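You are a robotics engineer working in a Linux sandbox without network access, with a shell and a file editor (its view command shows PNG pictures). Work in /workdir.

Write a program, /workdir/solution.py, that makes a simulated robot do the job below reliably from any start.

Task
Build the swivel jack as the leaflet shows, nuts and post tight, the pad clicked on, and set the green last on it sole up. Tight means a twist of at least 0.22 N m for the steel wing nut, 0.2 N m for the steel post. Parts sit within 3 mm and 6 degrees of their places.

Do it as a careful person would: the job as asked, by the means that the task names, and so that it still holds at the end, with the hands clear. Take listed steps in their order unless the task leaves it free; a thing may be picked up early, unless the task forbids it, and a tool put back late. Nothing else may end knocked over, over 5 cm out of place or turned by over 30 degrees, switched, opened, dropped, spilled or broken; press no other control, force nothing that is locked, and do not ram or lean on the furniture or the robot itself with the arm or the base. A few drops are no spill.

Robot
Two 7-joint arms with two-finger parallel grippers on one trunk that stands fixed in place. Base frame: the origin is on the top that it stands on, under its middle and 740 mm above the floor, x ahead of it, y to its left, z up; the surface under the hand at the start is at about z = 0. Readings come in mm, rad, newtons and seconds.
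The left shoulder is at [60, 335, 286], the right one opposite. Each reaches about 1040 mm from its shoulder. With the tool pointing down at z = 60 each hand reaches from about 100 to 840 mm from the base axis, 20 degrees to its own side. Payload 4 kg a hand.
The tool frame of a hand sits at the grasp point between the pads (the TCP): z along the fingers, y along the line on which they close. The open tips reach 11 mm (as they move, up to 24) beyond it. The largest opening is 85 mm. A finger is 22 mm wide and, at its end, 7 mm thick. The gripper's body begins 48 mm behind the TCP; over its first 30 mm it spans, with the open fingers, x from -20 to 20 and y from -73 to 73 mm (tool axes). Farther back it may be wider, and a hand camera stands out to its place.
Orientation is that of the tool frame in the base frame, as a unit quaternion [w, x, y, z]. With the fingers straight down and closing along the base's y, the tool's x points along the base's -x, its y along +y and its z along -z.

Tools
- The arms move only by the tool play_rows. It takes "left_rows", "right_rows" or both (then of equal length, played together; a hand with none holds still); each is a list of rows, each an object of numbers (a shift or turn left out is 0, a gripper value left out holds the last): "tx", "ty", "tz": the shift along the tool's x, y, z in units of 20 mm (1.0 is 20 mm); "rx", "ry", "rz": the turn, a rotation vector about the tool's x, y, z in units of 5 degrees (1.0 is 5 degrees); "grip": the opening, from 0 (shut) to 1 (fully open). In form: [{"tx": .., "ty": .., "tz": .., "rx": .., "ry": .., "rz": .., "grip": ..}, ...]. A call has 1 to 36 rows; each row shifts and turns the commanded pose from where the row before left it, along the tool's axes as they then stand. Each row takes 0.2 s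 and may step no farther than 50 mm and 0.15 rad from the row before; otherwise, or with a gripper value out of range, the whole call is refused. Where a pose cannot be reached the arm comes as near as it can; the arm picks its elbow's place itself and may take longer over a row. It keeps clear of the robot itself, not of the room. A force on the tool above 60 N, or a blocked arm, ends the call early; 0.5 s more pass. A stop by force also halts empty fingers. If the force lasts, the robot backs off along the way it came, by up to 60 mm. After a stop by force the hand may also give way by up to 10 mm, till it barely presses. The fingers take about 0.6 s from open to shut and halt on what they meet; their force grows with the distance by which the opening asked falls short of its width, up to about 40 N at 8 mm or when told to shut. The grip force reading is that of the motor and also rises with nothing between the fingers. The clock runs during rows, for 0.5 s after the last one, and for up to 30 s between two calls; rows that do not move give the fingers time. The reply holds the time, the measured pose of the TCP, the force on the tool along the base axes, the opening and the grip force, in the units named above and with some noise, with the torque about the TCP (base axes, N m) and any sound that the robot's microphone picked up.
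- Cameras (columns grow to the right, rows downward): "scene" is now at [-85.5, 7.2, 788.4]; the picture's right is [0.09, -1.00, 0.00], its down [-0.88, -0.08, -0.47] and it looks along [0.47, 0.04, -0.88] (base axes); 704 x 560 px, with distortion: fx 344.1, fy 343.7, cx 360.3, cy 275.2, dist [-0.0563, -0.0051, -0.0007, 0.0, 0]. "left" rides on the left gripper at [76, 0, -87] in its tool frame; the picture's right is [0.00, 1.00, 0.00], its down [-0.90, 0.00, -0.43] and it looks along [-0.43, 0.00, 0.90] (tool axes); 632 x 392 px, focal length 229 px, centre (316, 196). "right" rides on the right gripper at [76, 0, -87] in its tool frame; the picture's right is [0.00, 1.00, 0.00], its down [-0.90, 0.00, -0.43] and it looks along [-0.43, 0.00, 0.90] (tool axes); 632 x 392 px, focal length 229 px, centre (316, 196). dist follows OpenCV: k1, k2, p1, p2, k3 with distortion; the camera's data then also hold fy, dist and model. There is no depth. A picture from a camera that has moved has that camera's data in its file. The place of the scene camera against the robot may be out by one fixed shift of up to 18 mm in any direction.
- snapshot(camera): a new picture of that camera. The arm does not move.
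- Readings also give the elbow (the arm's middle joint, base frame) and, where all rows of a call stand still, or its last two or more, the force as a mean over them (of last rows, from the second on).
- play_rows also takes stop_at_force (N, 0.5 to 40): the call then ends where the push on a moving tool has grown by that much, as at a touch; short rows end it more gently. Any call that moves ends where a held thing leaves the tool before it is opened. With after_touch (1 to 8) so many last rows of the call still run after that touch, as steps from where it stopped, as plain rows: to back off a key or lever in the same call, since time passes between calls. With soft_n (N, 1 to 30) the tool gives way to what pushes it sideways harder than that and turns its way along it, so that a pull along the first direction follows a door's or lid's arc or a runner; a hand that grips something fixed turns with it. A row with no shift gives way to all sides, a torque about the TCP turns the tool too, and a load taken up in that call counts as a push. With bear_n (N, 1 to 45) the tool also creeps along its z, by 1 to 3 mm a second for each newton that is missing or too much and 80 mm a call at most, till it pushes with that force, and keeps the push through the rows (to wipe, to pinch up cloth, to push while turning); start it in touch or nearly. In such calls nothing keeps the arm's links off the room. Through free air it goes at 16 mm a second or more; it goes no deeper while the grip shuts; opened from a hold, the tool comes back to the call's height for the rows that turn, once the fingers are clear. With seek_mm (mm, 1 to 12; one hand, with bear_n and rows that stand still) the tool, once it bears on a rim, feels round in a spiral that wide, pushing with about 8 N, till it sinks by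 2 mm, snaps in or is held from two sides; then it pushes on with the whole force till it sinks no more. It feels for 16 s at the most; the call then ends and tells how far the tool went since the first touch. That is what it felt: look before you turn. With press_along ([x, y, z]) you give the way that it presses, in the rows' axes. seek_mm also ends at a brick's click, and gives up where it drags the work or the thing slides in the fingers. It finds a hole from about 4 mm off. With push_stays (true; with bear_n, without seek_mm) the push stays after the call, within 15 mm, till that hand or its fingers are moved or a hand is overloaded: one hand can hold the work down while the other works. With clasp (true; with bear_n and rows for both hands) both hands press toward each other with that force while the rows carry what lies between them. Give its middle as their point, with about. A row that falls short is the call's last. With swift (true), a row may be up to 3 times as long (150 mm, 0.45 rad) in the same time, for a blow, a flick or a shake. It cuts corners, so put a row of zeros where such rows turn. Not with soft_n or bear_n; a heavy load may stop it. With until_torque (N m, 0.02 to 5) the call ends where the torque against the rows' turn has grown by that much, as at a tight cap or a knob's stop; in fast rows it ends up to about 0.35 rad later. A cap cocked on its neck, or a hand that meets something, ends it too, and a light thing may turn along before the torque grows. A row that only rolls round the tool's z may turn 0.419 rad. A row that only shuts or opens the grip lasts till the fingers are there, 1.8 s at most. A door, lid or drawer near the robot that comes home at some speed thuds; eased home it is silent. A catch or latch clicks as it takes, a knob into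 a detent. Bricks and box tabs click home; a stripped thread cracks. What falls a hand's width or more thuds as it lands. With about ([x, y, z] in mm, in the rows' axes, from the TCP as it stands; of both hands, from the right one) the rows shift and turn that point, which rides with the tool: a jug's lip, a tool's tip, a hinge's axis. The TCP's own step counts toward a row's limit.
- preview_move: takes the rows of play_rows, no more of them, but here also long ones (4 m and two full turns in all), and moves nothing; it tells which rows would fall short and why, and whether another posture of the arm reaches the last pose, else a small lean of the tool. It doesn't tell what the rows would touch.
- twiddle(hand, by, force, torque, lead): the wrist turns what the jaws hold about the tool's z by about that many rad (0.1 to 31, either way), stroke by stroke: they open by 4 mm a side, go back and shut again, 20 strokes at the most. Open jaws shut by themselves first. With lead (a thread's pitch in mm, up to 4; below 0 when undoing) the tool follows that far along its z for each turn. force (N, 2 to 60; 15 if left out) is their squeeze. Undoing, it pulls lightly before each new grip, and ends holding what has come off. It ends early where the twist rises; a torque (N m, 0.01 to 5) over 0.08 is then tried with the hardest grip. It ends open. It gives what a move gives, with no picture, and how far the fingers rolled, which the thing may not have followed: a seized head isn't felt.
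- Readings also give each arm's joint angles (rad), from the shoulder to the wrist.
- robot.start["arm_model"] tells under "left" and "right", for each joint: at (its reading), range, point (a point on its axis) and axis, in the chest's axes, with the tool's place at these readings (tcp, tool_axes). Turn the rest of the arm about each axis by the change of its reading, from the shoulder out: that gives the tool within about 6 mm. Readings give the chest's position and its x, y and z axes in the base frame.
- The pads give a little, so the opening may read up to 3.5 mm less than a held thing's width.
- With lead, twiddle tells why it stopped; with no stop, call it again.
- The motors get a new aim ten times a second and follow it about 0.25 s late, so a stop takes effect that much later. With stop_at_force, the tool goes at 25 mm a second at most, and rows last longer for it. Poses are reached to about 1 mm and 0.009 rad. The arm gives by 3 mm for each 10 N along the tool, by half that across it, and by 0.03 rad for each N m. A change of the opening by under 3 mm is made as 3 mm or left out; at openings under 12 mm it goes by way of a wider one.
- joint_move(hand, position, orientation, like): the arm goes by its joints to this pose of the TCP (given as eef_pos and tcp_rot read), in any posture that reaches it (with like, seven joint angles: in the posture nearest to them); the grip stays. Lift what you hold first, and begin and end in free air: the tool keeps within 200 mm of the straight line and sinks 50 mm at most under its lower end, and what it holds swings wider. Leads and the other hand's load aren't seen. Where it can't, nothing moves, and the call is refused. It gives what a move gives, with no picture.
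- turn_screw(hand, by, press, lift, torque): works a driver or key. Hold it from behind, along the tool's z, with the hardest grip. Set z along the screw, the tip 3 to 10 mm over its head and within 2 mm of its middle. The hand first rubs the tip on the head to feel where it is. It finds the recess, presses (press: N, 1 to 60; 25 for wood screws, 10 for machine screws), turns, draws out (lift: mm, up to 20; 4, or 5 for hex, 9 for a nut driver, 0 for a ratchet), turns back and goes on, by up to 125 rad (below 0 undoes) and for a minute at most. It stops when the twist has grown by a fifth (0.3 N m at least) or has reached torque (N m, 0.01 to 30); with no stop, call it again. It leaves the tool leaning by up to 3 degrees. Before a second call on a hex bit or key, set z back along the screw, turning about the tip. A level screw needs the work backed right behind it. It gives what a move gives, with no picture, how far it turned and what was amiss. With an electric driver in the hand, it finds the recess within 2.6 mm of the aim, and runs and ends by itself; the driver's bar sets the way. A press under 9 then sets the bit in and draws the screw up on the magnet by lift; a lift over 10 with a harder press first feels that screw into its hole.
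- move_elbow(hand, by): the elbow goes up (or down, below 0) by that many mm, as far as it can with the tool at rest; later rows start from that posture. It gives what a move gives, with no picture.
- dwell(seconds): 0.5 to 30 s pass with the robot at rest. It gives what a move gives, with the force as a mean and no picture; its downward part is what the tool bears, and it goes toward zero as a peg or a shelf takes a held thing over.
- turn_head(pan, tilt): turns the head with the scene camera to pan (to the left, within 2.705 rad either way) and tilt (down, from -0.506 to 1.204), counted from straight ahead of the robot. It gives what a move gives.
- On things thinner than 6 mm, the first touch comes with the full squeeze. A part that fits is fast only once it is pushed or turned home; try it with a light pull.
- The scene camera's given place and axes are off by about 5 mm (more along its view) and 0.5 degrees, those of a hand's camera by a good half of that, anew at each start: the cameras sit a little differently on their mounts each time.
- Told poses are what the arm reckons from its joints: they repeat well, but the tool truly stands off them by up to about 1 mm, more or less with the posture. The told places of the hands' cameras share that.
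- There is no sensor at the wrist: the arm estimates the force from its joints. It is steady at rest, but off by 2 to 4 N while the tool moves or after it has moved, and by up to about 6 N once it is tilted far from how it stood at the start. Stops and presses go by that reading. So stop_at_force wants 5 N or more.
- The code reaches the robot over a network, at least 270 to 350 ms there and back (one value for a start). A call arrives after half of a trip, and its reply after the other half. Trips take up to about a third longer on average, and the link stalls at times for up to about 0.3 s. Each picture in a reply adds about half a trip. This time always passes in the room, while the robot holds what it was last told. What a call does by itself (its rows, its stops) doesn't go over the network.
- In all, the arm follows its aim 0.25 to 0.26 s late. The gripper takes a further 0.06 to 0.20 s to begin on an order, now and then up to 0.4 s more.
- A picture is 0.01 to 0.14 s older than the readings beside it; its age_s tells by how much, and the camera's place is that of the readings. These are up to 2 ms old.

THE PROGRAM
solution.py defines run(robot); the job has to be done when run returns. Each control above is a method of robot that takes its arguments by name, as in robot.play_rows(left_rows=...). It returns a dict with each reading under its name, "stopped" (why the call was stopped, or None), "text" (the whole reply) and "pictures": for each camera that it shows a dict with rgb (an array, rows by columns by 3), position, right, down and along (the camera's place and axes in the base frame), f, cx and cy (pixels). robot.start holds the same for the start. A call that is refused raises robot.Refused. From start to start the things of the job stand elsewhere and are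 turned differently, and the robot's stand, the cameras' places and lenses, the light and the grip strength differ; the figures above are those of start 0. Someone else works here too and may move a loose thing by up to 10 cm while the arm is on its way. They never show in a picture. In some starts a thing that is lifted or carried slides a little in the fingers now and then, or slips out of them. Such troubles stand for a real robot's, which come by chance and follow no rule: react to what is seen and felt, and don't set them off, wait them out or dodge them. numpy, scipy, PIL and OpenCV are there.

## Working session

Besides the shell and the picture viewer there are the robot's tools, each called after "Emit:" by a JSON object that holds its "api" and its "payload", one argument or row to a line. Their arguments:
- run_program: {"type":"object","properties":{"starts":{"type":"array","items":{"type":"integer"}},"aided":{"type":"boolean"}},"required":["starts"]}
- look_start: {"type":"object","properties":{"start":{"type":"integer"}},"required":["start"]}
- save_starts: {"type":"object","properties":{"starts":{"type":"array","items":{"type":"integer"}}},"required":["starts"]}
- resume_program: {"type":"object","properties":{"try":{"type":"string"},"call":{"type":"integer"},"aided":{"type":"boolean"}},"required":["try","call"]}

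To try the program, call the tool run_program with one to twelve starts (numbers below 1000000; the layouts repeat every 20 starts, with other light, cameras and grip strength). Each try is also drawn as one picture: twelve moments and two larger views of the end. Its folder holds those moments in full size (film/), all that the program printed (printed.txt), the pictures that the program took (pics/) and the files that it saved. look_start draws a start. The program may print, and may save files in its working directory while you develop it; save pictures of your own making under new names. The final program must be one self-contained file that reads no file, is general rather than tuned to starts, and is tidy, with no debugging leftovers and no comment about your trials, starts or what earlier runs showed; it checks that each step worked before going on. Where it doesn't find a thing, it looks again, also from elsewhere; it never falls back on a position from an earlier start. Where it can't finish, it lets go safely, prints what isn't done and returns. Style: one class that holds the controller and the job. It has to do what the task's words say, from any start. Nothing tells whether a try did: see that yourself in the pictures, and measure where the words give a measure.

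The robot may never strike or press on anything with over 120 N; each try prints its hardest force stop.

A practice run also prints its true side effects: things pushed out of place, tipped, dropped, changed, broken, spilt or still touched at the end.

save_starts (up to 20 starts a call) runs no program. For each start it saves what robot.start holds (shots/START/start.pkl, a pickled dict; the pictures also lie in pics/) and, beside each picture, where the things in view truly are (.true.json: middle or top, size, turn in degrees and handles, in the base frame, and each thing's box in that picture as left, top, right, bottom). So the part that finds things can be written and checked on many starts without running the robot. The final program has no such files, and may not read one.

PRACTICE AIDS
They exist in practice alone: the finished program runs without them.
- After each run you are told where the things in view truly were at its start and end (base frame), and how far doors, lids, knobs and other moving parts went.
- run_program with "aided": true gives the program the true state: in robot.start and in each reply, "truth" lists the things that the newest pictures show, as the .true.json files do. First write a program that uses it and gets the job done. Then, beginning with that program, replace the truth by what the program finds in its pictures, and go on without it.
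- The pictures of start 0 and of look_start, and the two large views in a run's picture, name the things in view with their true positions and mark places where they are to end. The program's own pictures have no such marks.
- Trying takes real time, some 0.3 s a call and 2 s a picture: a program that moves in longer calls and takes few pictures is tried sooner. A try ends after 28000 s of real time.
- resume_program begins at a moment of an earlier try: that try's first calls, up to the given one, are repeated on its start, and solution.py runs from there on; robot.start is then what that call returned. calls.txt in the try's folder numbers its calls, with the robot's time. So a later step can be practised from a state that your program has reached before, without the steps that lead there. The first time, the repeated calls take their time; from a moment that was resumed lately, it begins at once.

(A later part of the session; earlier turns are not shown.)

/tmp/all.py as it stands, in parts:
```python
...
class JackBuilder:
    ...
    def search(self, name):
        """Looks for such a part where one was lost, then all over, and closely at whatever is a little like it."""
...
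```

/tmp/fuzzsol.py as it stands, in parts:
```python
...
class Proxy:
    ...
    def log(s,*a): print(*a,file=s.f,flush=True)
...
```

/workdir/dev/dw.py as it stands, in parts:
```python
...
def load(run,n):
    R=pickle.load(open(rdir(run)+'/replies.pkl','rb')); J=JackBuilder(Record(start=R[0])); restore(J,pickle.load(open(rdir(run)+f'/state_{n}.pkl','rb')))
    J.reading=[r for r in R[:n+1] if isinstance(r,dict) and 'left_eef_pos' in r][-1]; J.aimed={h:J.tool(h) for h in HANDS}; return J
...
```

```bash
cd /workdir && cat src/b_kit.py; ls runs | tail -22; cat dev/lq.sh; cat dev/ev.sh; cat dev/s_full.py
```

```text
# ---------------------------------------------------------------- the kit

WOOD, GREY, TEAL, GREEN, GOLD, RED = range(6)
UPRIGHT, LYING, UPSIDE_DOWN = (0, 0, 0), (0, 90, 0), (0, 180, 0)
SPINDLE, STUD, INDEX, ROD = -70, 53, 18, 70
BOARD_TOP, BED_LEVEL, STUD_TOP, SPINDLE_TOP = 12, 14, 33.2, 57
LEAD, TIGHT = 1.3, 0.28


def across(low, high, width, x=0, yaw=None, depth=None, slant=57):
    """A hold on an upright line of a part: from any side, or with the jaws closing along y turned by yaw."""
    return Record(frame=pose((x, 0, (low + high) / 2), (0, 0, yaw or 0)), length=high - low, width=width,
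                  step=15 if yaw is None else 180, depth=depth or min(15, (high - low) / 2 + 6), slant=slant)


def end_to_end(radius, height):
    """A hold on both ends of a round part that lies with its x downward."""
    frame = pose((0, 0, height / 2), (0, -90, 0)) @ spin(90)
    return Record(frame=frame, length=1.4 * radius, width=height, step=180, depth=radius + 3, slant=57)


def on_edge(x, y, height, side, depth=3):
    """A hold on the top and the underside of a part that has fallen over, with the side at that heading up."""
    frame = pose((x, y, height / 2), (0, 0, side + 90)) @ pose(turn=(90, 0, 0))
    return Record(frame=frame, length=20, width=height, step=180, depth=depth, slant=57)


def kind(shape, holds=(), rests=(UPRIGHT,), period=0, **more):
    """A sort of part, with the ways in which it can be held and in which it usually rests on a flat floor.

    period: the turn about its z after which it looks the same again; 0 if it is round.
    reversible: it is the same either way up.
    tumbles, edge_holds: how else it may rest after a fall, and how it can then be held to be stood up.
    twin: a turn about its middle after which only its holes tell how it lies.
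    leans: angles from which it tips upright when it is let go.
    creep: by how much its width in the fingers may vary while it is still held well.
    least: the likeness at which it counts as seen.
    plain: how far under its top its colour shows, if not all over. Steel mirrors the wood except where it faces up.
    """
    colour = shape.solids[0].colour
    usual = dict(reversible=False, tumbles=(), edge_holds=[], twin=None, leans=(0,), creep=4, least=0.16,
                 plain=int(colour == GREY))
    shape = Record(**vars(shape), **{**usual, **more}, colour=colour, holds=holds, usual_rests=rests, period=period)
    shape.rests = *rests, *shape.tumbles
    coloured = np.vstack([piece.corners for piece in shape.solids if piece.colour == shape.colour])
    shape.body = (coloured.min(0) + coloured.max(0)) / 2
    return shape


def tumbled(shape, T):
    """Whether the part, flat on its floor, rests in a way that it only comes to by a fall."""
    erect = abs(T[2, 2]) if shape.reversible else T[2, 2]
    return all(abs(erect - pose(turn=rest)[2, 2]) > 0.1 for rest in shape.usual_rests)


def tube(colour, outer, inner, height, **more):
    shape = model([(colour, turned((outer, 0), (outer, height)))], [(0, 0, inner, 0, height)])
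    holds = [across(0, height, 2 * outer)] + (height > 2 * outer) * [end_to_end(outer, height)]
    return kind(shape, holds, reversible=True, **more)


def last_shape():
    """The last on its sole with the toe along x: level slices of the heel, upright ones of the forefoot."""
    def rounded_end(z, end, length, wide):
        a = np.radians(np.arange(-90, 91, 15))
        return np.c_[end + length * (1 - np.cos(a)), wide * np.sin(a), np.full(len(a), z)]

    def neck(z):
        return [rounded_end(z, -100, 32, 21.2), rounded_end(z, -7.3, -42, 21.2)]

    def forefoot(x, middle, wide, low, high):
        side = (0.94, 0), (1, 0.25), (0.96, 0.55), (0.83, 0.8), (0.59, 0.97)
        return [(x, middle + sign * wide * y, low + (high - low) * z) for y, z in side for sign in (-1, 1)]

    heel = [rounded_end(*row) for row in ((0, -107.2, 31, 28.1), (9, -110.7, 32, 29.8), (24, -112, 31, 28.7),
                                          (42, -109.8, 33.5, 27), (65, -104.6, 36.5, 24.7), (65, 7.3, -42, 24.2))]
    front = [forefoot(*row) for row in (
        (-45, 0, 28.9, 0, 58), (-20, 0, 30.3, 0, 71), (0, 0, 33.7, 0, 58), (14, 0, 36.5, 0, 51), (30, 0, 39.1, 0, 45),
        (48, 0.6, 39.7, 0, 41.5), (64, 1.2, 38.5, 0.8, 36), (80, 2, 34, 2, 32.3), (95, 3, 25.8, 4.5, 29.8),
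        (105, 3.6, 15.9, 6.8, 27.7), (111, 4, 4.2, 8.4, 23))]
    pieces = heel + neck(87) + front[:1], neck(84) + neck(LAST_HEIGHT), front[:3], front[2:5], front[4:]
    return model([(GREEN, np.vstack(piece)) for piece in pieces], [(LAST_HOLE, 0, 5.4, None, LAST_HEIGHT)], step=3)


LAST_HOLE, LAST_HEIGHT, WAIST = -64.7, 109, 66
WING = [(7, 2.4), (11.3, 2.4), (18, 10.4), (19, 17.5), (16.4, 20.7), (11.5, 20.5), (7, 11.7)]
ON_HUB, ON_BOTH_WINGS, ON_ONE_WING = (90, 0, 0), (121, 0, 0), ((89.1, -14.9, 14.9), (89.1, 14.9, -14.9))
LABEL = np.array([(45, -64.6, 10), (115.6, -64.6, 10), (115.6, -50.1, 10), (45, -50.1, 10)])
BED = kind(model(
    [(GREY, slab(250, 140, 10, 2))]
    + [(GREY, turned((4, 10), (4, STUD_TOP - 2), (3, STUD_TOP), x=SPINDLE, y=y)) for y in (-STUD, STUD)]
    + [(GREY, turned((3, 10), (3, 19.5), (1.7, 21.5), x=INDEX, y=y)) for y in (-38, 38)],
    marks=[(LABEL[:, :2], 10)], step=3), period=360)
THREAD_TIP = model([(GREY, turned((4, -7), (4, -2), (3, 0)))], marks=[(disc(3)[::2], 0)], step=1)
KINDS = {
    "last": kind(
        last_shape(), [across(86, 109, 45.5, -48, 0)], period=360, creep=8, least=0.08, leans=(0, 28, 34),
        tumbles=((95.4, -7.9, 0), (-95.4, -7.9, 0)), edge_holds=[on_edge(26, 0, 56, side, 0) for side in (90, -90)]),
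    "swivel arm": kind(
        model([(TEAL, prism([disc(20), disc(15, 140)], 0, 14)), (GREY, turned((5, 14), (5, 100), (3.5, 102), x=140))],
              [(0, 0, 8.4, 0, 14), (88, 0, 4.2, 0, 14)]),
        [across(0, 14, 35.5, 64, 0)], period=360, leans=(0, 38, 44),
        tumbles=((90, 3.2, 0), (-90, 3.2, 0)), edge_holds=[on_edge(70, 0, 14, side) for side in (90, -90)]),
    "spindle foot": kind(
        model([(TEAL, prism([disc(15, 0, -STUD), box((-26, 26), (-11, 11), (0,))[:, :2], disc(15, 0, STUD)], 0, 10)),
               (TEAL, turned((20, 10), (20, 18))), (GREY, turned((8, 18), (8, 46.5), (6.5, 48))),
               (GREY, turned((4, 48), (4, SPINDLE_TOP - 2), (3, SPINDLE_TOP)))],
              [(0, y, 4.5, 0, 10) for y in (-STUD, STUD)]),
        [across(0, 10, 52, 0, 90)], period=180, leans=(0, 36, 48),
        tumbles=((0, 116, 0),), edge_holds=[on_edge(0, y, 10, side, -3) for y in (35, -35) for side in (0, 180)]),
    "saddle": kind(
        model([(TEAL, turned((12.5, 0), (12.5, 12))), (TEAL, turned((18, 12), (18, 16))),
               (TEAL, turned((5.75, 16), (5.75, 22)))], [(0, 0, 5.5, 0, None)]),
        [across(11, 17, 36, depth=12)], tumbles=((0, 65.4, 0), UPSIDE_DOWN), leans=(0, 25)),
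    "pad": kind(
        model([(RED, turned((16.7, 0), (17.6, 0.9), (17.6, 11.1), (16.7, 12)))], [(0, 0, 6.2, 0, None)]),
        [across(0, 12, 36)], tumbles=(LYING,), twin=UPSIDE_DOWN, leans=(0, 30)),
    "index pin": kind(
        model([(RED, turned((6.75, 38), (9, 44), (9, 50), (7, 52))), (RED, turned((8, 30), (8, 33), (6.75, 38))),
               (GREY, turned((3, 0), (4, 1.5), (4, 30)))]),
        [across(42, 52, 18), end_to_end(6, 52)], (UPRIGHT, LYING), leans=(), least=0.1),
    "bearing ring": tube(GOLD, 19.6, 8.4, 8, tumbles=(LYING,)),
    "spacer": tube(GOLD, 12.2, 5.5, 10, tumbles=(LYING,)),
    "brass pin": kind(
        model([(GOLD, turned((4.2, 0), (5, 1), (5.02, 21), (5, 41), (4.2, 42)))]),
        [across(22, 42, 10), end_to_end(5, 42)], (UPRIGHT, LYING), reversible=True, plain=22),
    "index block": kind(
        model([(GREY, slab(24, 100, 26, 3))],
              [(0, y, 3.2 if abs(y) > 20 else 4.25, 0, 26) for y in range(-38, 39, 19)]),
        [across(2, 26, 24, 0, 90)], period=180, reversible=True, leans=(0, 35, 37),
        twin=LYING, edge_holds=[on_edge(0, 0, 26, side, -5) for side in (0, 180)]),
    "collar": tube(GREY, 15.7, 8.5, 8, tumbles=(LYING,)),
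    "sleeve": tube(GREY, 11, 5.5, 58, rests=(UPRIGHT, LYING)),
    "post": kind(
        model([(GREY, turned((12.7, 0), (12.7, 28)))], [(0, 0, 4.9, None, 28), (0, 0, 3.8, 0, None)]),
        [across(6, 28, 25.4), end_to_end(12.7, 28)], (UPRIGHT, LYING), twin=UPSIDE_DOWN),
    "wing nut": kind(
        model([(GREY, turned((8.2, 0), (8.2, 9.8)))]
              + [(GREY, [(sign * x, y, z) for x, z in WING for y in (-1.8, 1.8)]) for sign in (-1, 1)],
              [(0, 0, 4.1, 0, 9.8)], step=1.5),
        [across(14, 21, 38, 0, 90, depth=12, slant=35)], (UPRIGHT, ON_BOTH_WINGS, ON_HUB, *ON_ONE_WING),
        period=180, leans=(0, 24, 36), least=0.2),
    "washer": tube(GREY, 11, 4.3, 4),
}
PAIRS, PLATES = ("spacer", "wing nut", "washer"), ("bed", "spindle foot", "index block", "swivel arm")
SWINGING = "swivel arm", "index pin", "sleeve", "spacer", "saddle", "pad"

# What surrounds the bed, from the board's top under its middle. Parts can rest on the first three.
TAG = (-350, -72)
BOARD = model([(WOOD, box((-419, 419), (-82.5, 226), (-12, 0)))], step=50)
RACK = model([(WOOD, box((-380, -364), (-46, 45), (0, 8)))], step=50)
HOLDER = model([(WOOD, box((168, 268), (169, 205), (0, 18)))], step=50)
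EASEL = (252, -12), (252, 8), (383, 240), (420, 240), (420, -12)
LEAFLET = model([(GREY, [(x, y, z) for x in (-225, 225) for y, z in EASEL]),
                 (GREY, box((-900, 900), (420, 500), (-12, 900)))], step=500)
FLANNEL = model([(RED, box((434, 700), (-100, 110), (-12, 28)))], step=500)
TRUNK = model([(GREY, turned((58, 0), (58, 136), sides=12)), (GREY, box((-66, 85), (-32, 43), (64, 136))),
               (GREY, turned((53, 136), (53, 800), sides=12))]
              + [(GREY, turned((52, 0), (52, 340), x=60, y=y, sides=12)) for y in (-335, 335)], step=500)


044_start180
045_start180
046_start181
046_start183
046_start184
046_start187
046_start189
046_start191
046_start196
046_start197
046_start199
046_start200
047_start202
047_start205
047_start206
047_start208
047_start210
047_start213
047_start214
047_start215
047_start217
047_start219
#!/bin/bash
# lq.sh run from to [width] : compact log
awk -v a=$2 -v b=$3 '/^#[0-9]+ /{n=substr($1,2)+0} n>=a && n<=b' /workdir/runs/$1/log.txt | grep -vE "^    confirm.*True|pic[0-9]+$|approach.*None|^    fit_part" | sed -E 's/ (l|r)(eft|ight)_rows=/ \1/; s/ q\[[^]]*\]//; s/, /,/g; s/  +/ /g; s/ g[0-9.]+//; s/ c0//; s/ M\[[^,]*,[^,]*,([^]]*)\]/ Mz\1/; s/stopped in row ([0-9]+) \([a-z]* hand\):/r\1/; s/; the commanded pose.*//; s/stop_at_force/sf/; s/until_torque/ut/; s/the torque grew by the amount asked/TORQUE/; s/\[ /[/g; s/take <.*> ->/take ->/; s/ -?0\. -?0\. / /g' | cut -c1-${4:-170}
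#!/bin/bash
# ev.sh run-glob : notable events with call numbers
for d in /workdir/runs/$1; do echo "-- ${d##*/}"; awk '/^#[0-9]+ /{n=$1} /take .*False|put_down|^    shift|perch|rescue|draw_out|tell_sides|line_up|seated.*False|screw_on.*False|slide_in.*False|start_in.*False|ease_on.*False|press_hub.*False|take_stock|lock_arm.*False|hand_over.*-> None|sight_last False|find_bed_again|left the tool|blocked|thud|seek_mm|TRUE|MESS|REFUSED|Error/{ if ($1 ~ /^#/) {s=""; if (/left the tool/) s=s" DROP"; if (/thud/) s=s" thud"; if (/blocked/) s=s" BLOCKED"; if (/seek_mm/) s=s" seek"; printf "%s%s; ", n, s} else {l=$0; if ($1!="TRUE") gsub(/\[[^]]*\]/,"",l); gsub(/<plan[^>]*>/,"",l); gsub(/ -> None| \./,"",l); gsub(/ +/," ",l); printf "%s%s; ", n, substr(l,1,80)} }' $d/log.txt; echo; done
def script(J,P):
    P.log("layout",layout(P)); build=J.build
    def traced():
        try: build()
        except Exception: P.log(traceback.format_exc()); raise
    J.build=traced; J.work()
```

```bash
cd /workdir && grep -n "washer" runs/047_start210/log.txt | head -20; sed -n 1,3p runs/047_start210/calls.txt; dev/lq.sh 047_start210 176 215 190
```

```text
33:    spot  -> None <last [442.1 604.4  11.9   0.   -0.1  24.1] s0.31> <swivel arm [441.4 356.3  11.9  -0.   -0.  -90.9] s0.44> <saddle [ 397.2 -192.8   12.     0.    -0.     4. ] s0.37> <spindle foot [432.5 462.9  11.9  -0.    0.   90.6] s0.34> <index pin [344.   81.4  21.  -11.8  89.4  11.8] s0.41> <pad [492.8 -94.    5.4  -1.2  18.8   1.8] s0.37> <spacer [112.3  64.5   0.    0.    0.    1.6] s0.64> <spacer [ 341.1 -131.9   12.     0.    -0.     3.5] s0.60> <bearing ring [ 193.3 -170.7   12.    -0.     0.     2.2] s0.59> <brass pin [439.5  24.3  12.    0.   -0.   -4.2] s0.37> <post [251.5  13.2  12.   -0.    0.    1.7] s0.54> <washer [273.3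 586.4  20.   -0.    0.   -1.1] s0.53> <collar [325.5 -37.8  12.    0.    0.    3.2] s0.50> <washer [223.1 586.3  20.    0.   -0.   -0.1] s0.50> <sleeve [397.3 -89.9  11.9  -0.   -0.   -4.5] s0.49> <index block [248.2 505.   12.    0.   -0.   90.2] s0.47> <wing nut [159.2 -31.1   8.2  59.8 -82.3 -82.3] s0.46> <wing nut [140.8 -68.9   8.3  86.9  27.5  27.5] s0.46>
39:    confirm <washer [274.6 586.3  20.    0.    0.    1.4] s0.38> . -> True by [ 1.3 -0.2 -0. ]
40:    confirm <washer [224.7 586.   20.    0.   -0.    1.8] s0.40> . -> True by [ 1.7 -0.3  0. ]
93:    confirm <washer [272.7 585.2  20.    0.    0.   -0.4] s0.36> . -> True by [-1.9 -1.  -0. ]
94:    confirm <washer [222.9 585.1  20.    0.   -0.   -4.4] s0.33> . -> True by [-1.9 -0.9 -0. ]
95:    approach <washer [222.9 585.1  20.    0.   -0.   -4.4] s0.33> . -> <plan left c4.3 at[221.8 585.4  42. ] lean24 slant24 open40> 
99:    held washer w20.3 in_hand [ 8.4 -0.4 18.2] seems [-0.5 -0.1  0.8] turn -1.0
101:    take <washer [222.9 585.1  20.    0.   -0.   -4.4] s0.33> <plan left c4.3 at[221.8 585.4  42. ] lean24 slant24 open40> -> True 
104:    regard washer still [-1.9 -0.3  1.7] turn 0.1 sup 0.45
123:    refit washer [-0.5 -0.2  0. ] sup0.36
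124:    seated <washer [ 199.9  282.9   34.3   -0.    -0.  -165. ] s0.33> left [ 200.8  282.8   34.1   -0.    -0.  -165. ] -> True 
125:    fit_part washer . -> <washer [ 199.9  282.9   34.3   -0.    -0.  -165. ] s0.33> 
126:===== fit_part washer done at call 101 t 192.7
129:    confirm <washer [273.7 586.2  20.    0.    0.    1.9] s0.42> . -> True by [ 1.   0.9 -0. ]
134:    approach <washer [273.7 586.2  20.    0.    0.    1.9] s0.42> . -> <plan left c3.1 at[270.9 585.8  41.3] lean12 slant12 open40> 
138:    held washer w22.0 in_hand [-0.7 -0.4 19. ] seems [-0.6 -0.   0.6] turn -0.3
140:    take <washer [273.7 586.2  20.    0.    0.    1.9] s0.42> <plan left c3.1 at[270.9 585.8  41.3] lean12 slant12 open40> -> True 
143:    regard washer still [-0.8  0.5  1.8] turn -0.0 sup 0.36
158:    refit washer [0.  0.1 0. ] sup0.09
163:    refit washer [-0.   0.1 -0. ] sup0.06
1 0.5 s preview_move
2 7.1 s play_rows
3 7.4 s preview_move
#176 t346 r27 p[202.3,112.7,148.9] F[0.4,0.7,0.0] Mz-0.1 w85.1 
#177 t347 r1 p[206.1,112.8,146.5] F[-2.0,0.6,-0.4] Mz0.06 w85.1 
#180 t353 r19 p[337.6,-639.4,288.2] F[-1.2,-0.2,0.0] Mz-0.02 w85.1 
#182 t359 r19 p[374.3,159.2,145.8] F[-0.6,-0.2,0.5] Mz0.03 w85.1 
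#185 t364 r14 p[98.8,98.2,161.6] F[-1.8,-0.4,0.2] Mz-0.09 w85.1 
#188 t370 r20 p[336.1,-639.2,288.7] F[-1.1,-0.3,0.4] Mz-0.02 w85.1 
#189 t373 move_elbow hand=right by=109.74574880156095 p[335.6,-639.0,288.7] F[-0.7,0.7,0.4] Mz-0.1 w85.1 
#191 t375 l5 p[258.9,529.0,162.2] F[-0.6,0.3,1.1] Mz0.08 w84.8 
#194 t378 l6 p[404.5,542.8,160.9] F[-0.6,-1.7,-0.5] Mz-0.08 w84.8 
#197 t382 l9 p[64.5,589.5,146.5] F[1.1,-0.4,0.1] Mz-0.11 w84.8 
#200 t387 l15 p[334.8,638.2,288.9] F[0.0,-0.7,-1.1] Mz0.08 w84.8 
#202 t393 r14 p[225.1,-41.0,146.8] F[-1.2,-0.5,-0.3] Mz0.05 w85.1 
#205 t398 r12 p[375.9,-134.3,147.6] F[-1.0,1.6,1.5] Mz0.04 w85.1 
#207.2 preview_move {'right_rows': 22} right hand would fall short: row 12,13,14,15 (row 12: joint 1 at its end (1 is at the shoulder); short by 6.0 mm and 0.017 rad; another posture of the 
#208.0 preview_move {'right_rows': 24} right hand would fall short: row 14,15,16,17 (row 14: joint 1 at its end (1 is at the shoulder); short by 22.0 mm and 0.052 rad; another posture of the
#210 t408 r26 p[428.0,-743.8,329.2] F[-2.1,1.8,0.7] Mz-0.08 w85.1 
#211 t411 joint_move hand=right p[427.9,-743.5,330.0] F[-2.1,2.0,0.1] Mz-0.07 w85.1 
 untwist right 2.30 -> True 
#213 t417 r23 p[126.2,-103.4,158.0] F[-1.4,0.6,0.4] Mz-0.04 w85.1 
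```

```bash
cd /workdir && cat > /tmp/wid.py <<'E'
import re,glob,collections
res=collections.defaultdict(list)
for d in sorted(glob.glob('runs/04[2467]_*')):
    cur=None
    for l in open(d+'/log.txt'):
        m=re.match(r'\s+held (.*) w([\d.]+) in_hand',l)
        if m: cur=[m.group(1),float(m.group(2)),[],d]; res[m.group(1)].append(cur); hand=None; continue
        if cur and l.startswith('#') and 'preview' not in l:
            m=re.search(r' w([\d.]+) g([\d.]+)',l); h=re.search(r'(left|right)_rows',l)
            if m and h:
                if hand is None: hand=h.group(1)
                if h.group(1)!=hand: continue
                w=float(m.group(1))
                if w>cur[1]+4.5 or w<3: cur=None
                else: cur[2].append(round(w-cur[1],1))
for k,v in res.items():
    ext=[(min(c[2]),max(c[2]),c[3][5:]) for c in v if c[2]]
    print(k,len(ext),'low',sorted(ext)[:5],'high',sorted(e[1] for e in ext)[-4:])
print(sorted(c[1] for c in res['washer']))
E
python3 /tmp/wid.py; dev/lq.sh 047_start210 102 124 170
```

```text
index block 41 low [(0.0, 0.0, '042_start150'), (0.0, 0.0, '042_start151'), (0.0, 0.0, '042_start152'), (0.0, 0.0, '042_start153'), (0.0, 0.0, '042_start154')] high [0.0, 0.0, 0.0, 0.0]
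spindle foot 42 low [(-3.0, -3.0, '042_start152'), (0.0, 0.0, '042_start150'), (0.0, 0.0, '042_start151'), (0.0, 0.0, '042_start152'), (0.0, 0.0, '042_start153')] high [0.0, 0.0, 0.0, 0.0]
washer 82 low [(-2.0, 0.0, '047_start210'), (-1.8, 0.0, '042_start157'), (-1.7, 0.0, '044_start176'), (-1.6, 0.0, '047_start206'), (-1.5, 0.0, '044_start172')] high [0.0, 0.0, 0.0, 0.0]
wing nut 204 low [(-34.0, 0.0, '042_start154'), (-10.4, -10.4, '047_start208'), (-1.2, -1.2, '047_start206'), (-0.4, 0.0, '046_start183'), (-0.4, 0.0, '047_start210')] high [0.5, 0.5, 0.5, 0.8]
bearing ring 39 low [(-25.9, 0.0, '042_start159'), (-0.7, 0.0, '042_start152'), (-0.4, 0.0, '047_start205'), (-0.2, 0.0, '047_start215'), (0.0, 0.0, '042_start150')] high [0.0, 0.0, 0.0, 0.0]
swivel arm 41 low [(0.0, 0.0, '042_start150'), (0.0, 0.0, '042_start150'), (0.0, 0.0, '042_start151'), (0.0, 0.0, '042_start152'), (0.0, 0.0, '042_start153')] high [0.0, 0.0, 0.0, 0.0]
collar 39 low [(-0.4, 0.0, '042_start155'), (0.0, 0.0, '042_start150'), (0.0, 0.0, '042_start151'), (0.0, 0.0, '042_start152'), (0.0, 0.0, '042_start153')] high [0.0, 0.0, 0.0, 0.0]
index pin 59 low [(-0.8, 0.0, '042_start158'), (-0.4, 0.0, '042_start154'), (-0.3, -0.3, '042_start157'), (0.0, 0.0, '042_start150'), (0.0, 0.0, '042_start151')] high [0.0, 0.0, 0.0, 0.0]
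post 42 low [(-0.4, 0.0, '047_start214'), (-0.3, 0.0, '042_start154'), (-0.3, 0.0, '044_start172'), (0.0, 0.0, '042_start150'), (0.0, 0.0, '042_start151')] high [0.0, 0.0, 0.0, 0.0]
brass pin 39 low [(-0.4, 0.0, '047_start219'), (-0.3, -0.3, '042_start159'), (0.0, 0.0, '042_start150'), (0.0, 0.0, '042_start151'), (0.0, 0.0, '042_start152')] high [0.0, 0.0, 0.0, 0.0]
sleeve 41 low [(-1.6, -0.4, '042_start158'), (-1.4, -1.4, '042_start155'), (-0.8, 0.0, '042_start156'), (-0.5, 0.0, '044_start172'), (-0.3, 0.0, '044_start180')] high [0.0, 0.0, 0.0, 0.0]
spacer 79 low [(-0.9, -0.9, '044_start170'), (-0.7, 0.0, '042_start155'), (-0.7, 0.0, '044_start168'), (-0.5, 0.0, '044_start180'), (-0.5, 0.0, '047_start202')] high [0.0, 0.0, 0.0, 0.0]
saddle 38 low [(0.0, 0.0, '042_start150'), (0.0, 0.0, '042_start151'), (0.0, 0.0, '042_start152'), (0.0, 0.0, '042_start153'), (0.0, 0.0, '042_start154')] high [0.0, 0.0, 0.0, 0.0]
pad 38 low [(-0.4, 1.2, '042_start154'), (-0.4, 1.2, '044_start170'), (0.0, 1.1, '047_start202'), (0.0, 1.1, '047_start215'), (0.0, 1.2, '044_start176')] high [2.0, 2.0, 2.0, 2.1]
last 41 low [(-15.6, -15.6, '044_start178'), (-12.8, -12.8, '042_start159'), (-10.5, 0.0, '044_start170'), (-0.5, 0.0, '046_start184'), (0.0, 0.0, '042_start150')] high [0.0, 0.0, 0.0, 0.0]
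[20.3, 20.3, 20.3, 20.3, 20.4, 20.4, 20.4, 20.5, 20.5, 20.5, 20.5, 20.5, 21.1, 21.2, 21.6, 21.8, 21.8, 21.9, 21.9, 21.9, 21.9, 21.9, 22.0, 22.0, 22.0, 22.0, 22.0, 22.0, 22.0, 22.0, 22.0, 22.0, 22.0, 22.0, 22.0, 22.0, 22.0, 22.0, 22.0, 22.0, 22.0, 22.0, 22.0, 22.0, 22.0, 22.0, 22.0, 22.0, 22.0, 22.0, 22.0, 22.0, 22.0, 22.0, 22.0, 22.0, 22.0, 22.0, 22.0, 22.0, 22.0, 22.1, 22.1, 22.1, 22.1, 22.1, 22.1, 22.1, 22.1, 22.1, 22.1, 22.1, 22.1, 22.1, 22.1, 22.1, 22.1, 22.1, 22.1, 22.1, 22.1, 22.1]
#103 t198 l7 p[270.2,585.2,107.0] F[0.2,-1.6,-0.1] Mz0.1 w85.1 
#107 t204 l12 p[275.3,582.7,106.8] F[-0.3,0.6,-0.5] Mz0.03 w85.1 
#110 t208 l12 p[269.2,585.7,106.6] F[0.1,-0.5,0.5] Mz-0.01 w85.1 
 pinpoint moved [0.2 0.1 -0. ] share(tool) [-0.3 -0.5 -0.1] sup0.55
 approach <washer [273.7 586.2 20. 1.9] s0.42> . -> <plan left c3.1 at[270.9 585.8 41.3] lean12 slant12 open40> 
#111 t212 l15 sf=9 p[271.0,585.2,40.7] F[0.1,0.2,1.8] Mz0.11 w40.3 
#112 t213 l1 p[270.9,585.2,41.0] F[0.1,0.0,2.2] Mz0.11 w22.0 
 held washer w22.0 in_hand [-0.7 -0.4 19. ] seems [-0.6 -0. 0.6] turn -0.3
#114 t216 l8 sf=14 p[270.7,585.5,81.2] F[0.7,-1.2,-1.8] Mz-0.15 w22.0 
 take -> True 
#116 t220 l17 p[306.9,284.8,105.0] F[0.4,0.6,1.1] Mz0.01 w22.0 
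 regard washer still [-0.8 0.5 1.8] turn -0.0 sup 0.36
 refit_bed [-0.4 -1. -0.2] yaw0.31 sup0.49 True
 refit thread [-0.1 -0.1 -0. ] sup0.34
#119 t230 l36 p[309.1,280.0,104.9] F[0.0,-0.7,0.8] Mz0.07 w20.3 
#122 t239 l36 p[307.6,285.5,103.7] F[-0.4,-0.6,2.6] Mz-0.04 w20.0 
 pinpoint moved [-0.2 -0.4 -0. ] share(tool) [0.9 -0.1 0.2] sup0.36
#123 t240 l3 p[307.0,285.3,71.1] F[0.0,-0.3,0.5] Mz0.06 w20.0 
#124 t242 l7 sf=6 p[306.9,285.1,62.0] F[0.6,0.2,3.3] Mz0.01 w20.0 
 lower h=7.2 of 13 off(tool) [1.7 0.2]
 start_in left . [307.2 285.2 54.8 84.2 -147. 8.8] -> True 
```

```bash
cd /workdir && awk '/^#[0-9]+ /{n=substr($1,2)+0} n>=258 && n<=280' runs/047_start210/log.txt | cut -c1-330; ls runs/047_start210 | head -20; sed -n 1,60p dev/dw.py
```

```text
#258 c0 pic66
#260 t504 c0  left_rows=30 p[241.3, 312.9, 94.1] F[2.2, -0.6, 1.8] M[0.07, 0.16, -0.37] w84.8 g0.0 q[1.3, -1.7, 1.6, 2.4, 0.9, 1.1, 1.1] 
#261 c0 pic67
#262 t510 c1 move_elbow hand=left by=348.0238010746742 p[241.3, 312.8, 94.5] F[1.3, -0.9, 1.8] M[0.05, 0.14, -0.23] w84.8 g0.0 q[1.8, -0.8, 2.8, 2.4, -0.4, 0.8, 2.9] 
#264 t514 c0  left_rows=18 p[285.7, 150.3, 164.1] F[-0.4, 1.7, 0.4] M[-0.35, -0.11, 0.03] w84.8 g0.1 q[1.5, 0.9, 1.5, 1.9, -0.6, 1.5, 1.0] 
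#265 c0 pic68
#266 t518 c1 move_elbow hand=left by=128.60228702614552 p[286.0, 150.3, 165.1] F[-0.8, 0.2, -1.7] M[-0.06, -0.16, 0.02] w84.8 g0.1 q[1.0, 0.5, 0.4, 1.9, -0.1, 1.3, 0.2] 
#268 t523 c0  left_rows=17 p[204.6, 135.3, 156.0] F[0.8, 0.1, 0.0] M[-0.05, -0.01, -0.03] w84.8 g0.0 q[2.0, 0.3, 0.9, 2.3, 0.2, 0.8, -2.1] 
#269 c0 pic69
#271 t532 c0  left_rows=30 p[242.4, 312.8, 149.6] F[1.6, -0.7, 1.6] M[-0.01, 0.02, -0.35] w84.8 g0.1 q[1.7, -2.1, 0.7, 2.4, 0.8, 1.7, 0.4] the left upper arm leant on something, up to 51 N hardest press of base, trunk or arm so far: 46 N stops so far: 1 stopped in row 30 (left hand): the arm was blocked (upper arm on something o
#273 t540 c0  left_rows=35 p[428.4, 743.5, 330.6] F[-0.8, 0.4, -1.1] M[-0.24, -0.44, -0.18] w84.8 g0.1 q[1.2, -0.7, 1.5, 1.9, 1.3, 0.9, -1.0] hardest press of base, trunk or arm so far: 46 N stops so far: 1
#274 t546 c0 joint_move hand=left p[427.8, 743.7, 330.0] F[-0.6, 0.3, -0.1] M[-0.24, -0.4, 0.04] w84.8 g0.1 q[-0.8, 0.2, 0.0, 1.9, -0.0, 0.4, 0.0] hardest press of base, trunk or arm so far: 46 N stops so far: 1
    untwist left 1.40 -> True 
#276 t555 c0  left_rows=36 p[243.3, 311.0, 95.7] F[2.4, -1.2, 1.4] M[0.05, -0.03, -0.34] w84.8 g0.0 q[-1.1, 0.8, -0.2, 2.4, -0.6, 0.9, 3.1] hardest press of base, trunk or arm so far: 46 N stops so far: 1
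#277 c0 pic70
#279 t562 c0  left_rows=23 p[300.0, 181.1, 165.4] F[-0.3, 0.6, 0.0] M[-0.18, 0.05, 0.07] w84.8 g0.1 q[-0.0, 0.5, -0.6, 1.9, 0.0, 1.2, -0.6] hardest press of base, trunk or arm so far: 46 N stops so far: 1
#280 c0 pic71
calls.txt
film
film.png
log.txt
pics
printed.txt
replies.pkl
solution.py
state_1009.pkl
state_101.pkl
state_1058.pkl
state_1061.pkl
state_388.pkl
state_47.pkl
state_582.pkl
state_63.pkl
state_706.pkl
state_723.pkl
state_762.pkl
state_778.pkl
import sys,glob,json,pickle,time;sys.path.append('/workdir/dev')
import os; os.chdir('/workdir')
_s=''.join(open(_f).read() for _f in sorted(glob.glob('/workdir/src/[a-k]_*.py'))); open('/tmp/all.py','w').write(_s); exec(compile(_s,'/tmp/all.py','exec'))
import cam
np.set_printoptions(suppress=True,precision=2,linewidth=200)
def mkview(p):
    c=cam.load(p); R=np.column_stack([c['right'],c['down'],c['along']]); R=Rotation.from_matrix(R).as_matrix()
    v=Record(name=p,rgb=c['rgb'],T=pose(c['position'],R),f=c['f'],centre=np.array([c['cx']-.5,c['cy']-.5])); v.told=v.T.copy()
    v.tones=cv2.GaussianBlur(np.sqrt(c['rgb'].astype('f4')/255),(0,0),.6)
    free=np.ones(c['rgb'].shape[:2],np.uint8)
    cv2.fillPoly(free,[np.array([[0,392],[0,380],[85,302],[150,285],[212,225],[250,225],[250,270],[228,310],[228,345],[405,345],[405,310],[385,270],[385,225],[430,225],[490,285],[550,300],[632,370],[632,392]])],0)
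    v.free=free>0
    return v
def views(run,cam_): return [mkview(f[:-4]) for f in sorted(glob.glob(f'runs/{run}/pics/*_{cam_}.png'))]
def asc(v): return dict(position=v.T[:3,3],right=v.T[:3,0],down=v.T[:3,1],along=v.T[:3,2],f=v.f,cx=v.centre[0]+.5,cy=v.centre[1]+.5,rgb=v.rgb)
def overlay(v,items,size=300,others=(),pad=1.25,text=None):
    shape,T=items[0]; px,_=project(v,apply(T,shape.corners)); c=(px.min(0)+px.max(0))/2; S=size/(min(700,np.ptp(px,axis=0).max()*pad)+6)
    M=np.array([[S,0,size/2-S*c[0]],[0,S,size/2-S*c[1]]]); im=cv2.warpAffine(v.rgb[:,:,::-1],M,(size,size),flags=cv2.INTER_CUBIC)
    for shape,T in items:
        for p in project(v,apply(T,shape.points[visible_edges(shape,T,v,others)]))[0]:
            q=(p*S+M[:,2]); cv2.circle(im,tuple((q*16).astype(int)),12,(255,0,255),-1,cv2.LINE_AA,4)
    cv2.putText(im,text or getattr(v,'name','').split('/')[-1],(2,10),0,.35,(0,255,255),1)
    return im
def sheet(ims,cols,out='view/a.png'):
    h=max(i.shape[0] for i in ims); w=max(i.shape[1] for i in ims); M=np.zeros((-(-len(ims)//cols)*h,cols*w,3),'u1')
    for k,i in enumerate(ims): M[k//cols*h:k//cols*h+i.shape[0],k%cols*w:k%cols*w+i.shape[1]]=i
    cv2.imwrite(out,M)
def rv(T): return np.r_[T[:3,3],np.degrees(Rotation.from_matrix(T[:3,:3]).as_rotvec())]
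def truth(n):
    T={}
    for f in glob.glob(f'shots/{n%20}/pics/*.true.json'):
        for x in json.load(open(f))['things']: T[(x['name'],tuple(x['centre']))]=x
    return list(T.values())
def truebed(n):
    p=[t for t in truth(n) if t['name']=='brass last pin'][0]['centre']; return pose((p[0]-186.9,p[1]+189.9,14),(0,0,-90))
def near(V,P,n,dmax=300):
    out=[(np.linalg.norm(v.T[:3,3]-P),i) for i,v in enumerate(V) if unhidden(v,P+box((-12,12),(-12,12),(0,)),()).all()]
    return [V[i] for d,i in sorted(out)[:n] if d<dmax]
exec(open('/workdir/dev/harness.py').read())
NAMES={'spindle foot':'spindle foot','steel washer':'washer','index block':'index block','brass bearing ring':'bearing ring','swivel arm':'swivel arm','black collar':'collar','brass last pin':'brass pin','red index pin':'index pin','long toe sleeve':'sleeve','yellow spacer':'spacer','toe saddle':'saddle','green last':'last','steel wing nut':'wing nut','steel post':'post','rubber toe pad':'pad'}
def rdir(run): return glob.glob(f'/workdir/runs/{run}*')[0] if '_start' not in run else '/workdir/runs/'+run
def replay(run,call=None):
    """controller in the saved state at or before `call`, and all views of the run by call number"""
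    d=rdir(run); R=pickle.load(open(d+'/replies.pkl','rb')); J=JackBuilder(Record(start=R[0]))
    ns=sorted(int(f.split('_')[-1][:-4]) for f in glob.glob(d+'/state_*.pkl')); base=ns[-1]-len(R)+1
    n=ns[0] if call is None else max([k for k in ns if k<=call] or ns[:1]); restore(J,pickle.load(open(f'{d}/state_{n}.pkl','rb')))
    snaps=[i for i,r in enumerate(R) if isinstance(r,dict) and i and r.get('name','snapshot' if r.get('pictures') else '')=='snapshot']
    files=sorted(glob.glob(d+'/pics/*.png'),key=lambda f:int(f.split('/')[-1].split('_')[0]))[-len(snaps):] if snaps else []; V={}
    for i,r in enumerate(R):
        if isinstance(r,dict) and 'left_eef_pos' in r: J.reading=r
        if i in snaps:
            f=files[snaps.index(i)]; h=f.split('_')[-1][:-4]; c=dict(r['pictures'][h]); c['rgb']=cam.load(f[:-4])['rgb']; v=J.view_of(h,c); v.rgb=c['rgb']; v.name=f'#{i+base} {h}'; v.hand=h; v.tool=J.tool(h) if h in HANDS else None; v.reading=J.reading; V[i+base]=v
    return J,V
def compare(J,n):
    out=[]
    for t in truth(n):
        if t['name'] not in NAMES: continue
        c=[(np.linalg.norm(apply(x.T,x.shape.middle)-t['centre']),x) for x in J.things if x.name==NAMES[t['name']]]
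        if not c: out.append(f"{t['name']} MISSING {t['centre']}"); continue
        d,x=min(c,key=lambda a:a[0]); tl=tilt_of(x.T)
```

```bash
cd /workdir && cat > /tmp/elb.py <<'E'
import pickle,glob,numpy as np
from scipy.spatial.transform import Rotation
np.set_printoptions(suppress=True,precision=1,linewidth=200)
S={"left": np.array([60.0, 335.0, 286.0]), "right": np.array([60.0, -335.0, 286.0])}
for d in sorted(glob.glob('runs/04[2467]_*')):
    try: R=pickle.load(open(d+'/replies.pkl','rb'))
    except Exception as e: print(d,e); continue
    out=[]; prev={}
    for i,r in enumerate(R):
        if isinstance(r,dict) and 'left_elbow' in r:
            for h in S:
                e=np.array(r[h+'_elbow']); p=np.array(r[h+'_eef_pos'])
                if e[2]<300 and (h not in prev or np.linalg.norm(prev[h]-p)>60):
                    M=Rotation.from_quat(np.roll(r[h+'_tcp_rot'],-1)).as_matrix(); w=p-309.5*M[:,2]-S[h]
                    out.append(f"#{i} {h[0]} e{e.round()} p{p.round()} span{w.round()} {np.linalg.norm(w):.0f} slant{np.degrees(np.arccos(-M[2,2])):.0f}"); prev[h]=p
    if out: print(d[5:],len(R)); print('   '+'\n   '.join(out[:8]))
E
python3 /tmp/elb.py
```

```text
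042_start150 811
   #234 l e[480. 357. 281.] p[246. -81.  70.] span[ 404. -291.  -36.] 499 slant54
042_start152 754
   #723 r e[ 403. -574.  296.] p[433.  48. 297.] span[378.  73.  11.] 385 slant90
042_start156 808
   #655 r e[-358. -284.  261.] p[  -1. -143.   92.] span[-182.  225.   89.] 303 slant24
   #658 r e[-350. -294.  198.] p[  -0. -142.   28.] span[-182.  227.   24.] 292 slant24
044_start168 734
   #703 r e[ 395. -547.  152.] p[455.  42. 296.] span[340.  73.  -2.] 348 slant92
046_start200 702
   #655 r e[ 403. -573.  299.] p[435.  48. 299.] span[384.  74.  14.] 391 slant90
047_start210 1062
   #157 l e[-43. 738. 272.] p[241. 312.  95.] span[160. 230. -14.] 280 slant55
```

```bash
cd /workdir && cat > /tmp/elb2.py <<'E'
import pickle,glob,numpy as np
from scipy.spatial.transform import Rotation
np.set_printoptions(suppress=True,precision=1,linewidth=200)
S={"left": np.array([60.0, 335.0, 286.0]), "right": np.array([60.0, -335.0, 286.0])}
L=[]
for d in sorted(glob.glob('runs/04[2467]_*')):
    R=pickle.load(open(d+'/replies.pkl','rb'))
    for i,r in enumerate(R):
        if i and isinstance(r,dict) and 'left_elbow' in r: last=r
        if i and isinstance(r,dict) and r.get('pictures'):
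            for h in r['pictures']:
              if h in S:
                p=np.array(last[h+'_eef_pos']);M=Rotation.from_quat(np.roll(last[h+'_tcp_rot'],-1)).as_matrix(); w=p-309.5*M[:,2]-S[h]; sl=np.degrees(np.arccos(-M[2,2]))
                if sl>40: L.append((np.linalg.norm(w).round(),d[5:],i,h,p.round(),round(sl),np.array(last[h+'_elbow']).round()))
L.sort(key=lambda a:a[0]); print(len(L))
for l in L[:22]: print(*l)
E
python3 /tmp/elb2.py
```

```text
392
267.0 044_start168 476 right [344.  14.  44.] 42 [ 361. -141.  511.]
267.0 044_start176 599 right [ 50. -99.  26.] 43 [ 330. -157.  558.]
268.0 046_start196 625 right [ 50. -99.  26.] 43 [ 411. -255.  505.]
269.0 044_start176 595 right [ 50. -99. 101.] 43 [ 246. -198.  640.]
270.0 042_start156 629 right [ 47. -98. 102.] 43 [ 256. -208.  638.]
271.0 046_start196 621 right [ 49. -98. 113.] 43 [ 342. -308.  597.]
272.0 044_start168 472 right [344.  15. 109.] 42 [ 251. -175.  627.]
275.0 044_start169 724 left [238. 276. 188.] 70 [163. 584. 605.]
275.0 046_start189 720 left [238. 274. 190.] 70 [167. 582. 605.]
276.0 046_start200 688 left [239. 275. 189.] 70 [162. 587. 603.]
277.0 046_start200 672 left [240. 275. 190.] 70 [128. 608. 594.]
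280.0 047_start210 149 left [241. 312.  93.] 55 [156. 623. 572.]
280.0 047_start210 158 left [241. 312.  95.] 55 [-43. 738. 272.]
281.0 047_start210 261 left [241. 313.  94.] 55 [-43. 735. 238.]
281.0 047_start210 277 left [243. 311.  96.] 56 [191. 600. 581.]
318.0 044_start168 720 left [239. 325. 188.] 70 [141. 599. 599.]
331.0 044_start176 694 left [314. 225. 189.] 70 [231. 571. 586.]
332.0 042_start156 794 left [315. 226. 189.] 70 [286. 486. 604.]
332.0 046_start196 719 left [314. 226. 188.] 70 [305. 463. 601.]
344.0 044_start178 716 left [287. 324. 190.] 70 [217. 560. 602.]
345.0 042_start153 717 left [288. 326. 190.] 70 [117. 630. 575.]
345.0 042_start158 841 left [288. 325. 189.] 70 [214. 563. 601.]/tmp/elb2.py:13: RuntimeWarning: invalid value encountered in arccos
  p=np.array(last[h+'_eef_pos']);M=Rotation.from_quat(np.roll(last[h+'_tcp_rot'],-1)).as_matrix(); w=p-309.5*M[:,2]-S[h]; sl=np.degrees(np.arccos(-M[2,2]))
```

```bash
cd /workdir && awk '/^#[0-9]+ /{n=substr($1,2)+0} (n>=136 && n<=170)||(n>=246&&n<=260)' runs/047_start210/log.txt | grep -v "pic[0-9]*$" | sed -E 's/F\[[^]]*\] M\[[^]]*\] w[0-9.]+ g[0-9.]+//' | cut -c1-170
```

```text
#136 t260 c0  left_rows=23 p[292.9, 270.5, 162.0]  q[0.1, 0.1, -0.1, 2.3, 0.0, 0.7, -1.1] 
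#139 t264 c0  left_rows=13 p[293.7, 152.8, 84.7]  q[1.3, 0.9, 0.3, 1.8, 0.3, 1.3, -2.7] 
#142 t270 c0  left_rows=21 p[351.3, 283.8, 155.8]  q[-0.2, 0.5, -0.4, 1.8, 0.1, 1.2, -0.3] 
#145 t274 c0  left_rows=9 p[239.7, 195.4, 171.0]  q[-0.1, 0.0, -0.8, 2.3, 0.1, 0.8, 0.1] 
#148 t279 c0  left_rows=14 p[241.3, 311.6, 93.4]  q[-1.2, 0.8, -0.3, 2.4, -0.5, 0.8, 2.9] 
#151 t288 c0  left_rows=29 p[285.6, 214.5, 164.6]  q[-0.4, 0.4, -0.6, 2.2, -0.2, 0.9, -0.9] 
#154 t291 c0  left_rows=6 p[204.8, 135.3, 156.0]  q[0.9, 0.2, -0.5, 2.3, 0.5, 0.9, -2.5] 
#157 t300 c0  left_rows=30 p[241.0, 312.0, 94.8]  q[1.3, -1.6, 1.7, 2.4, 0.8, 1.0, 1.2] 
#159 t305 c0 move_elbow hand=left by=314.9115747984408 p[241.5, 312.3, 94.9]  q[1.9, -0.8, 2.9, 2.4, -0.5, 0.8, 3.0] 
#161 t310 c0  left_rows=18 p[284.1, 149.6, 163.8]  q[1.5, 1.0, 1.5, 1.9, -0.6, 1.6, 1.0] 
#163 t314 c0 move_elbow hand=left by=139.5474354026796 p[284.8, 149.9, 164.2]  q[0.9, 0.5, 0.3, 1.9, -0.1, 1.2, 0.2] 
#165 t318 c0  left_rows=15 p[258.9, 320.7, 161.5]  q[0.7, -0.0, 0.6, 2.5, 0.0, 0.7, -0.9] 
#168 t324 c0  left_rows=14 p[374.6, 379.8, 146.4]  q[-0.2, 0.2, 0.3, 2.3, -0.7, 0.6, 1.9] 
#246 t473 c0  right_rows=8 p[333.5, -639.9, 290.0]  q[-1.0, 0.3, -0.2, 1.6, 0.1, 1.3, -0.1] 
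#248 t478 c0  left_rows=12 p[293.8, 296.0, 160.8]  q[-0.1, 0.1, -0.2, 2.3, 0.0, 0.7, 0.6] 
#251 t485 c0  left_rows=24 p[294.3, 153.1, 84.7]  q[1.4, 0.9, 0.4, 1.8, 0.2, 1.3, -2.6] 
#254 t490 c0  left_rows=16 p[337.8, 314.9, 154.4]  q[-0.5, 0.5, -0.4, 2.0, -0.1, 1.1, -0.6] 
#257 t495 c0  left_rows=6 p[205.2, 134.7, 156.7]  q[1.0, 0.2, -0.4, 2.3, 0.5, 0.9, -2.5] 
#260 t504 c0  left_rows=30 p[241.3, 312.9, 94.1]  q[1.3, -1.7, 1.6, 2.4, 0.9, 1.1, 1.1] 
```

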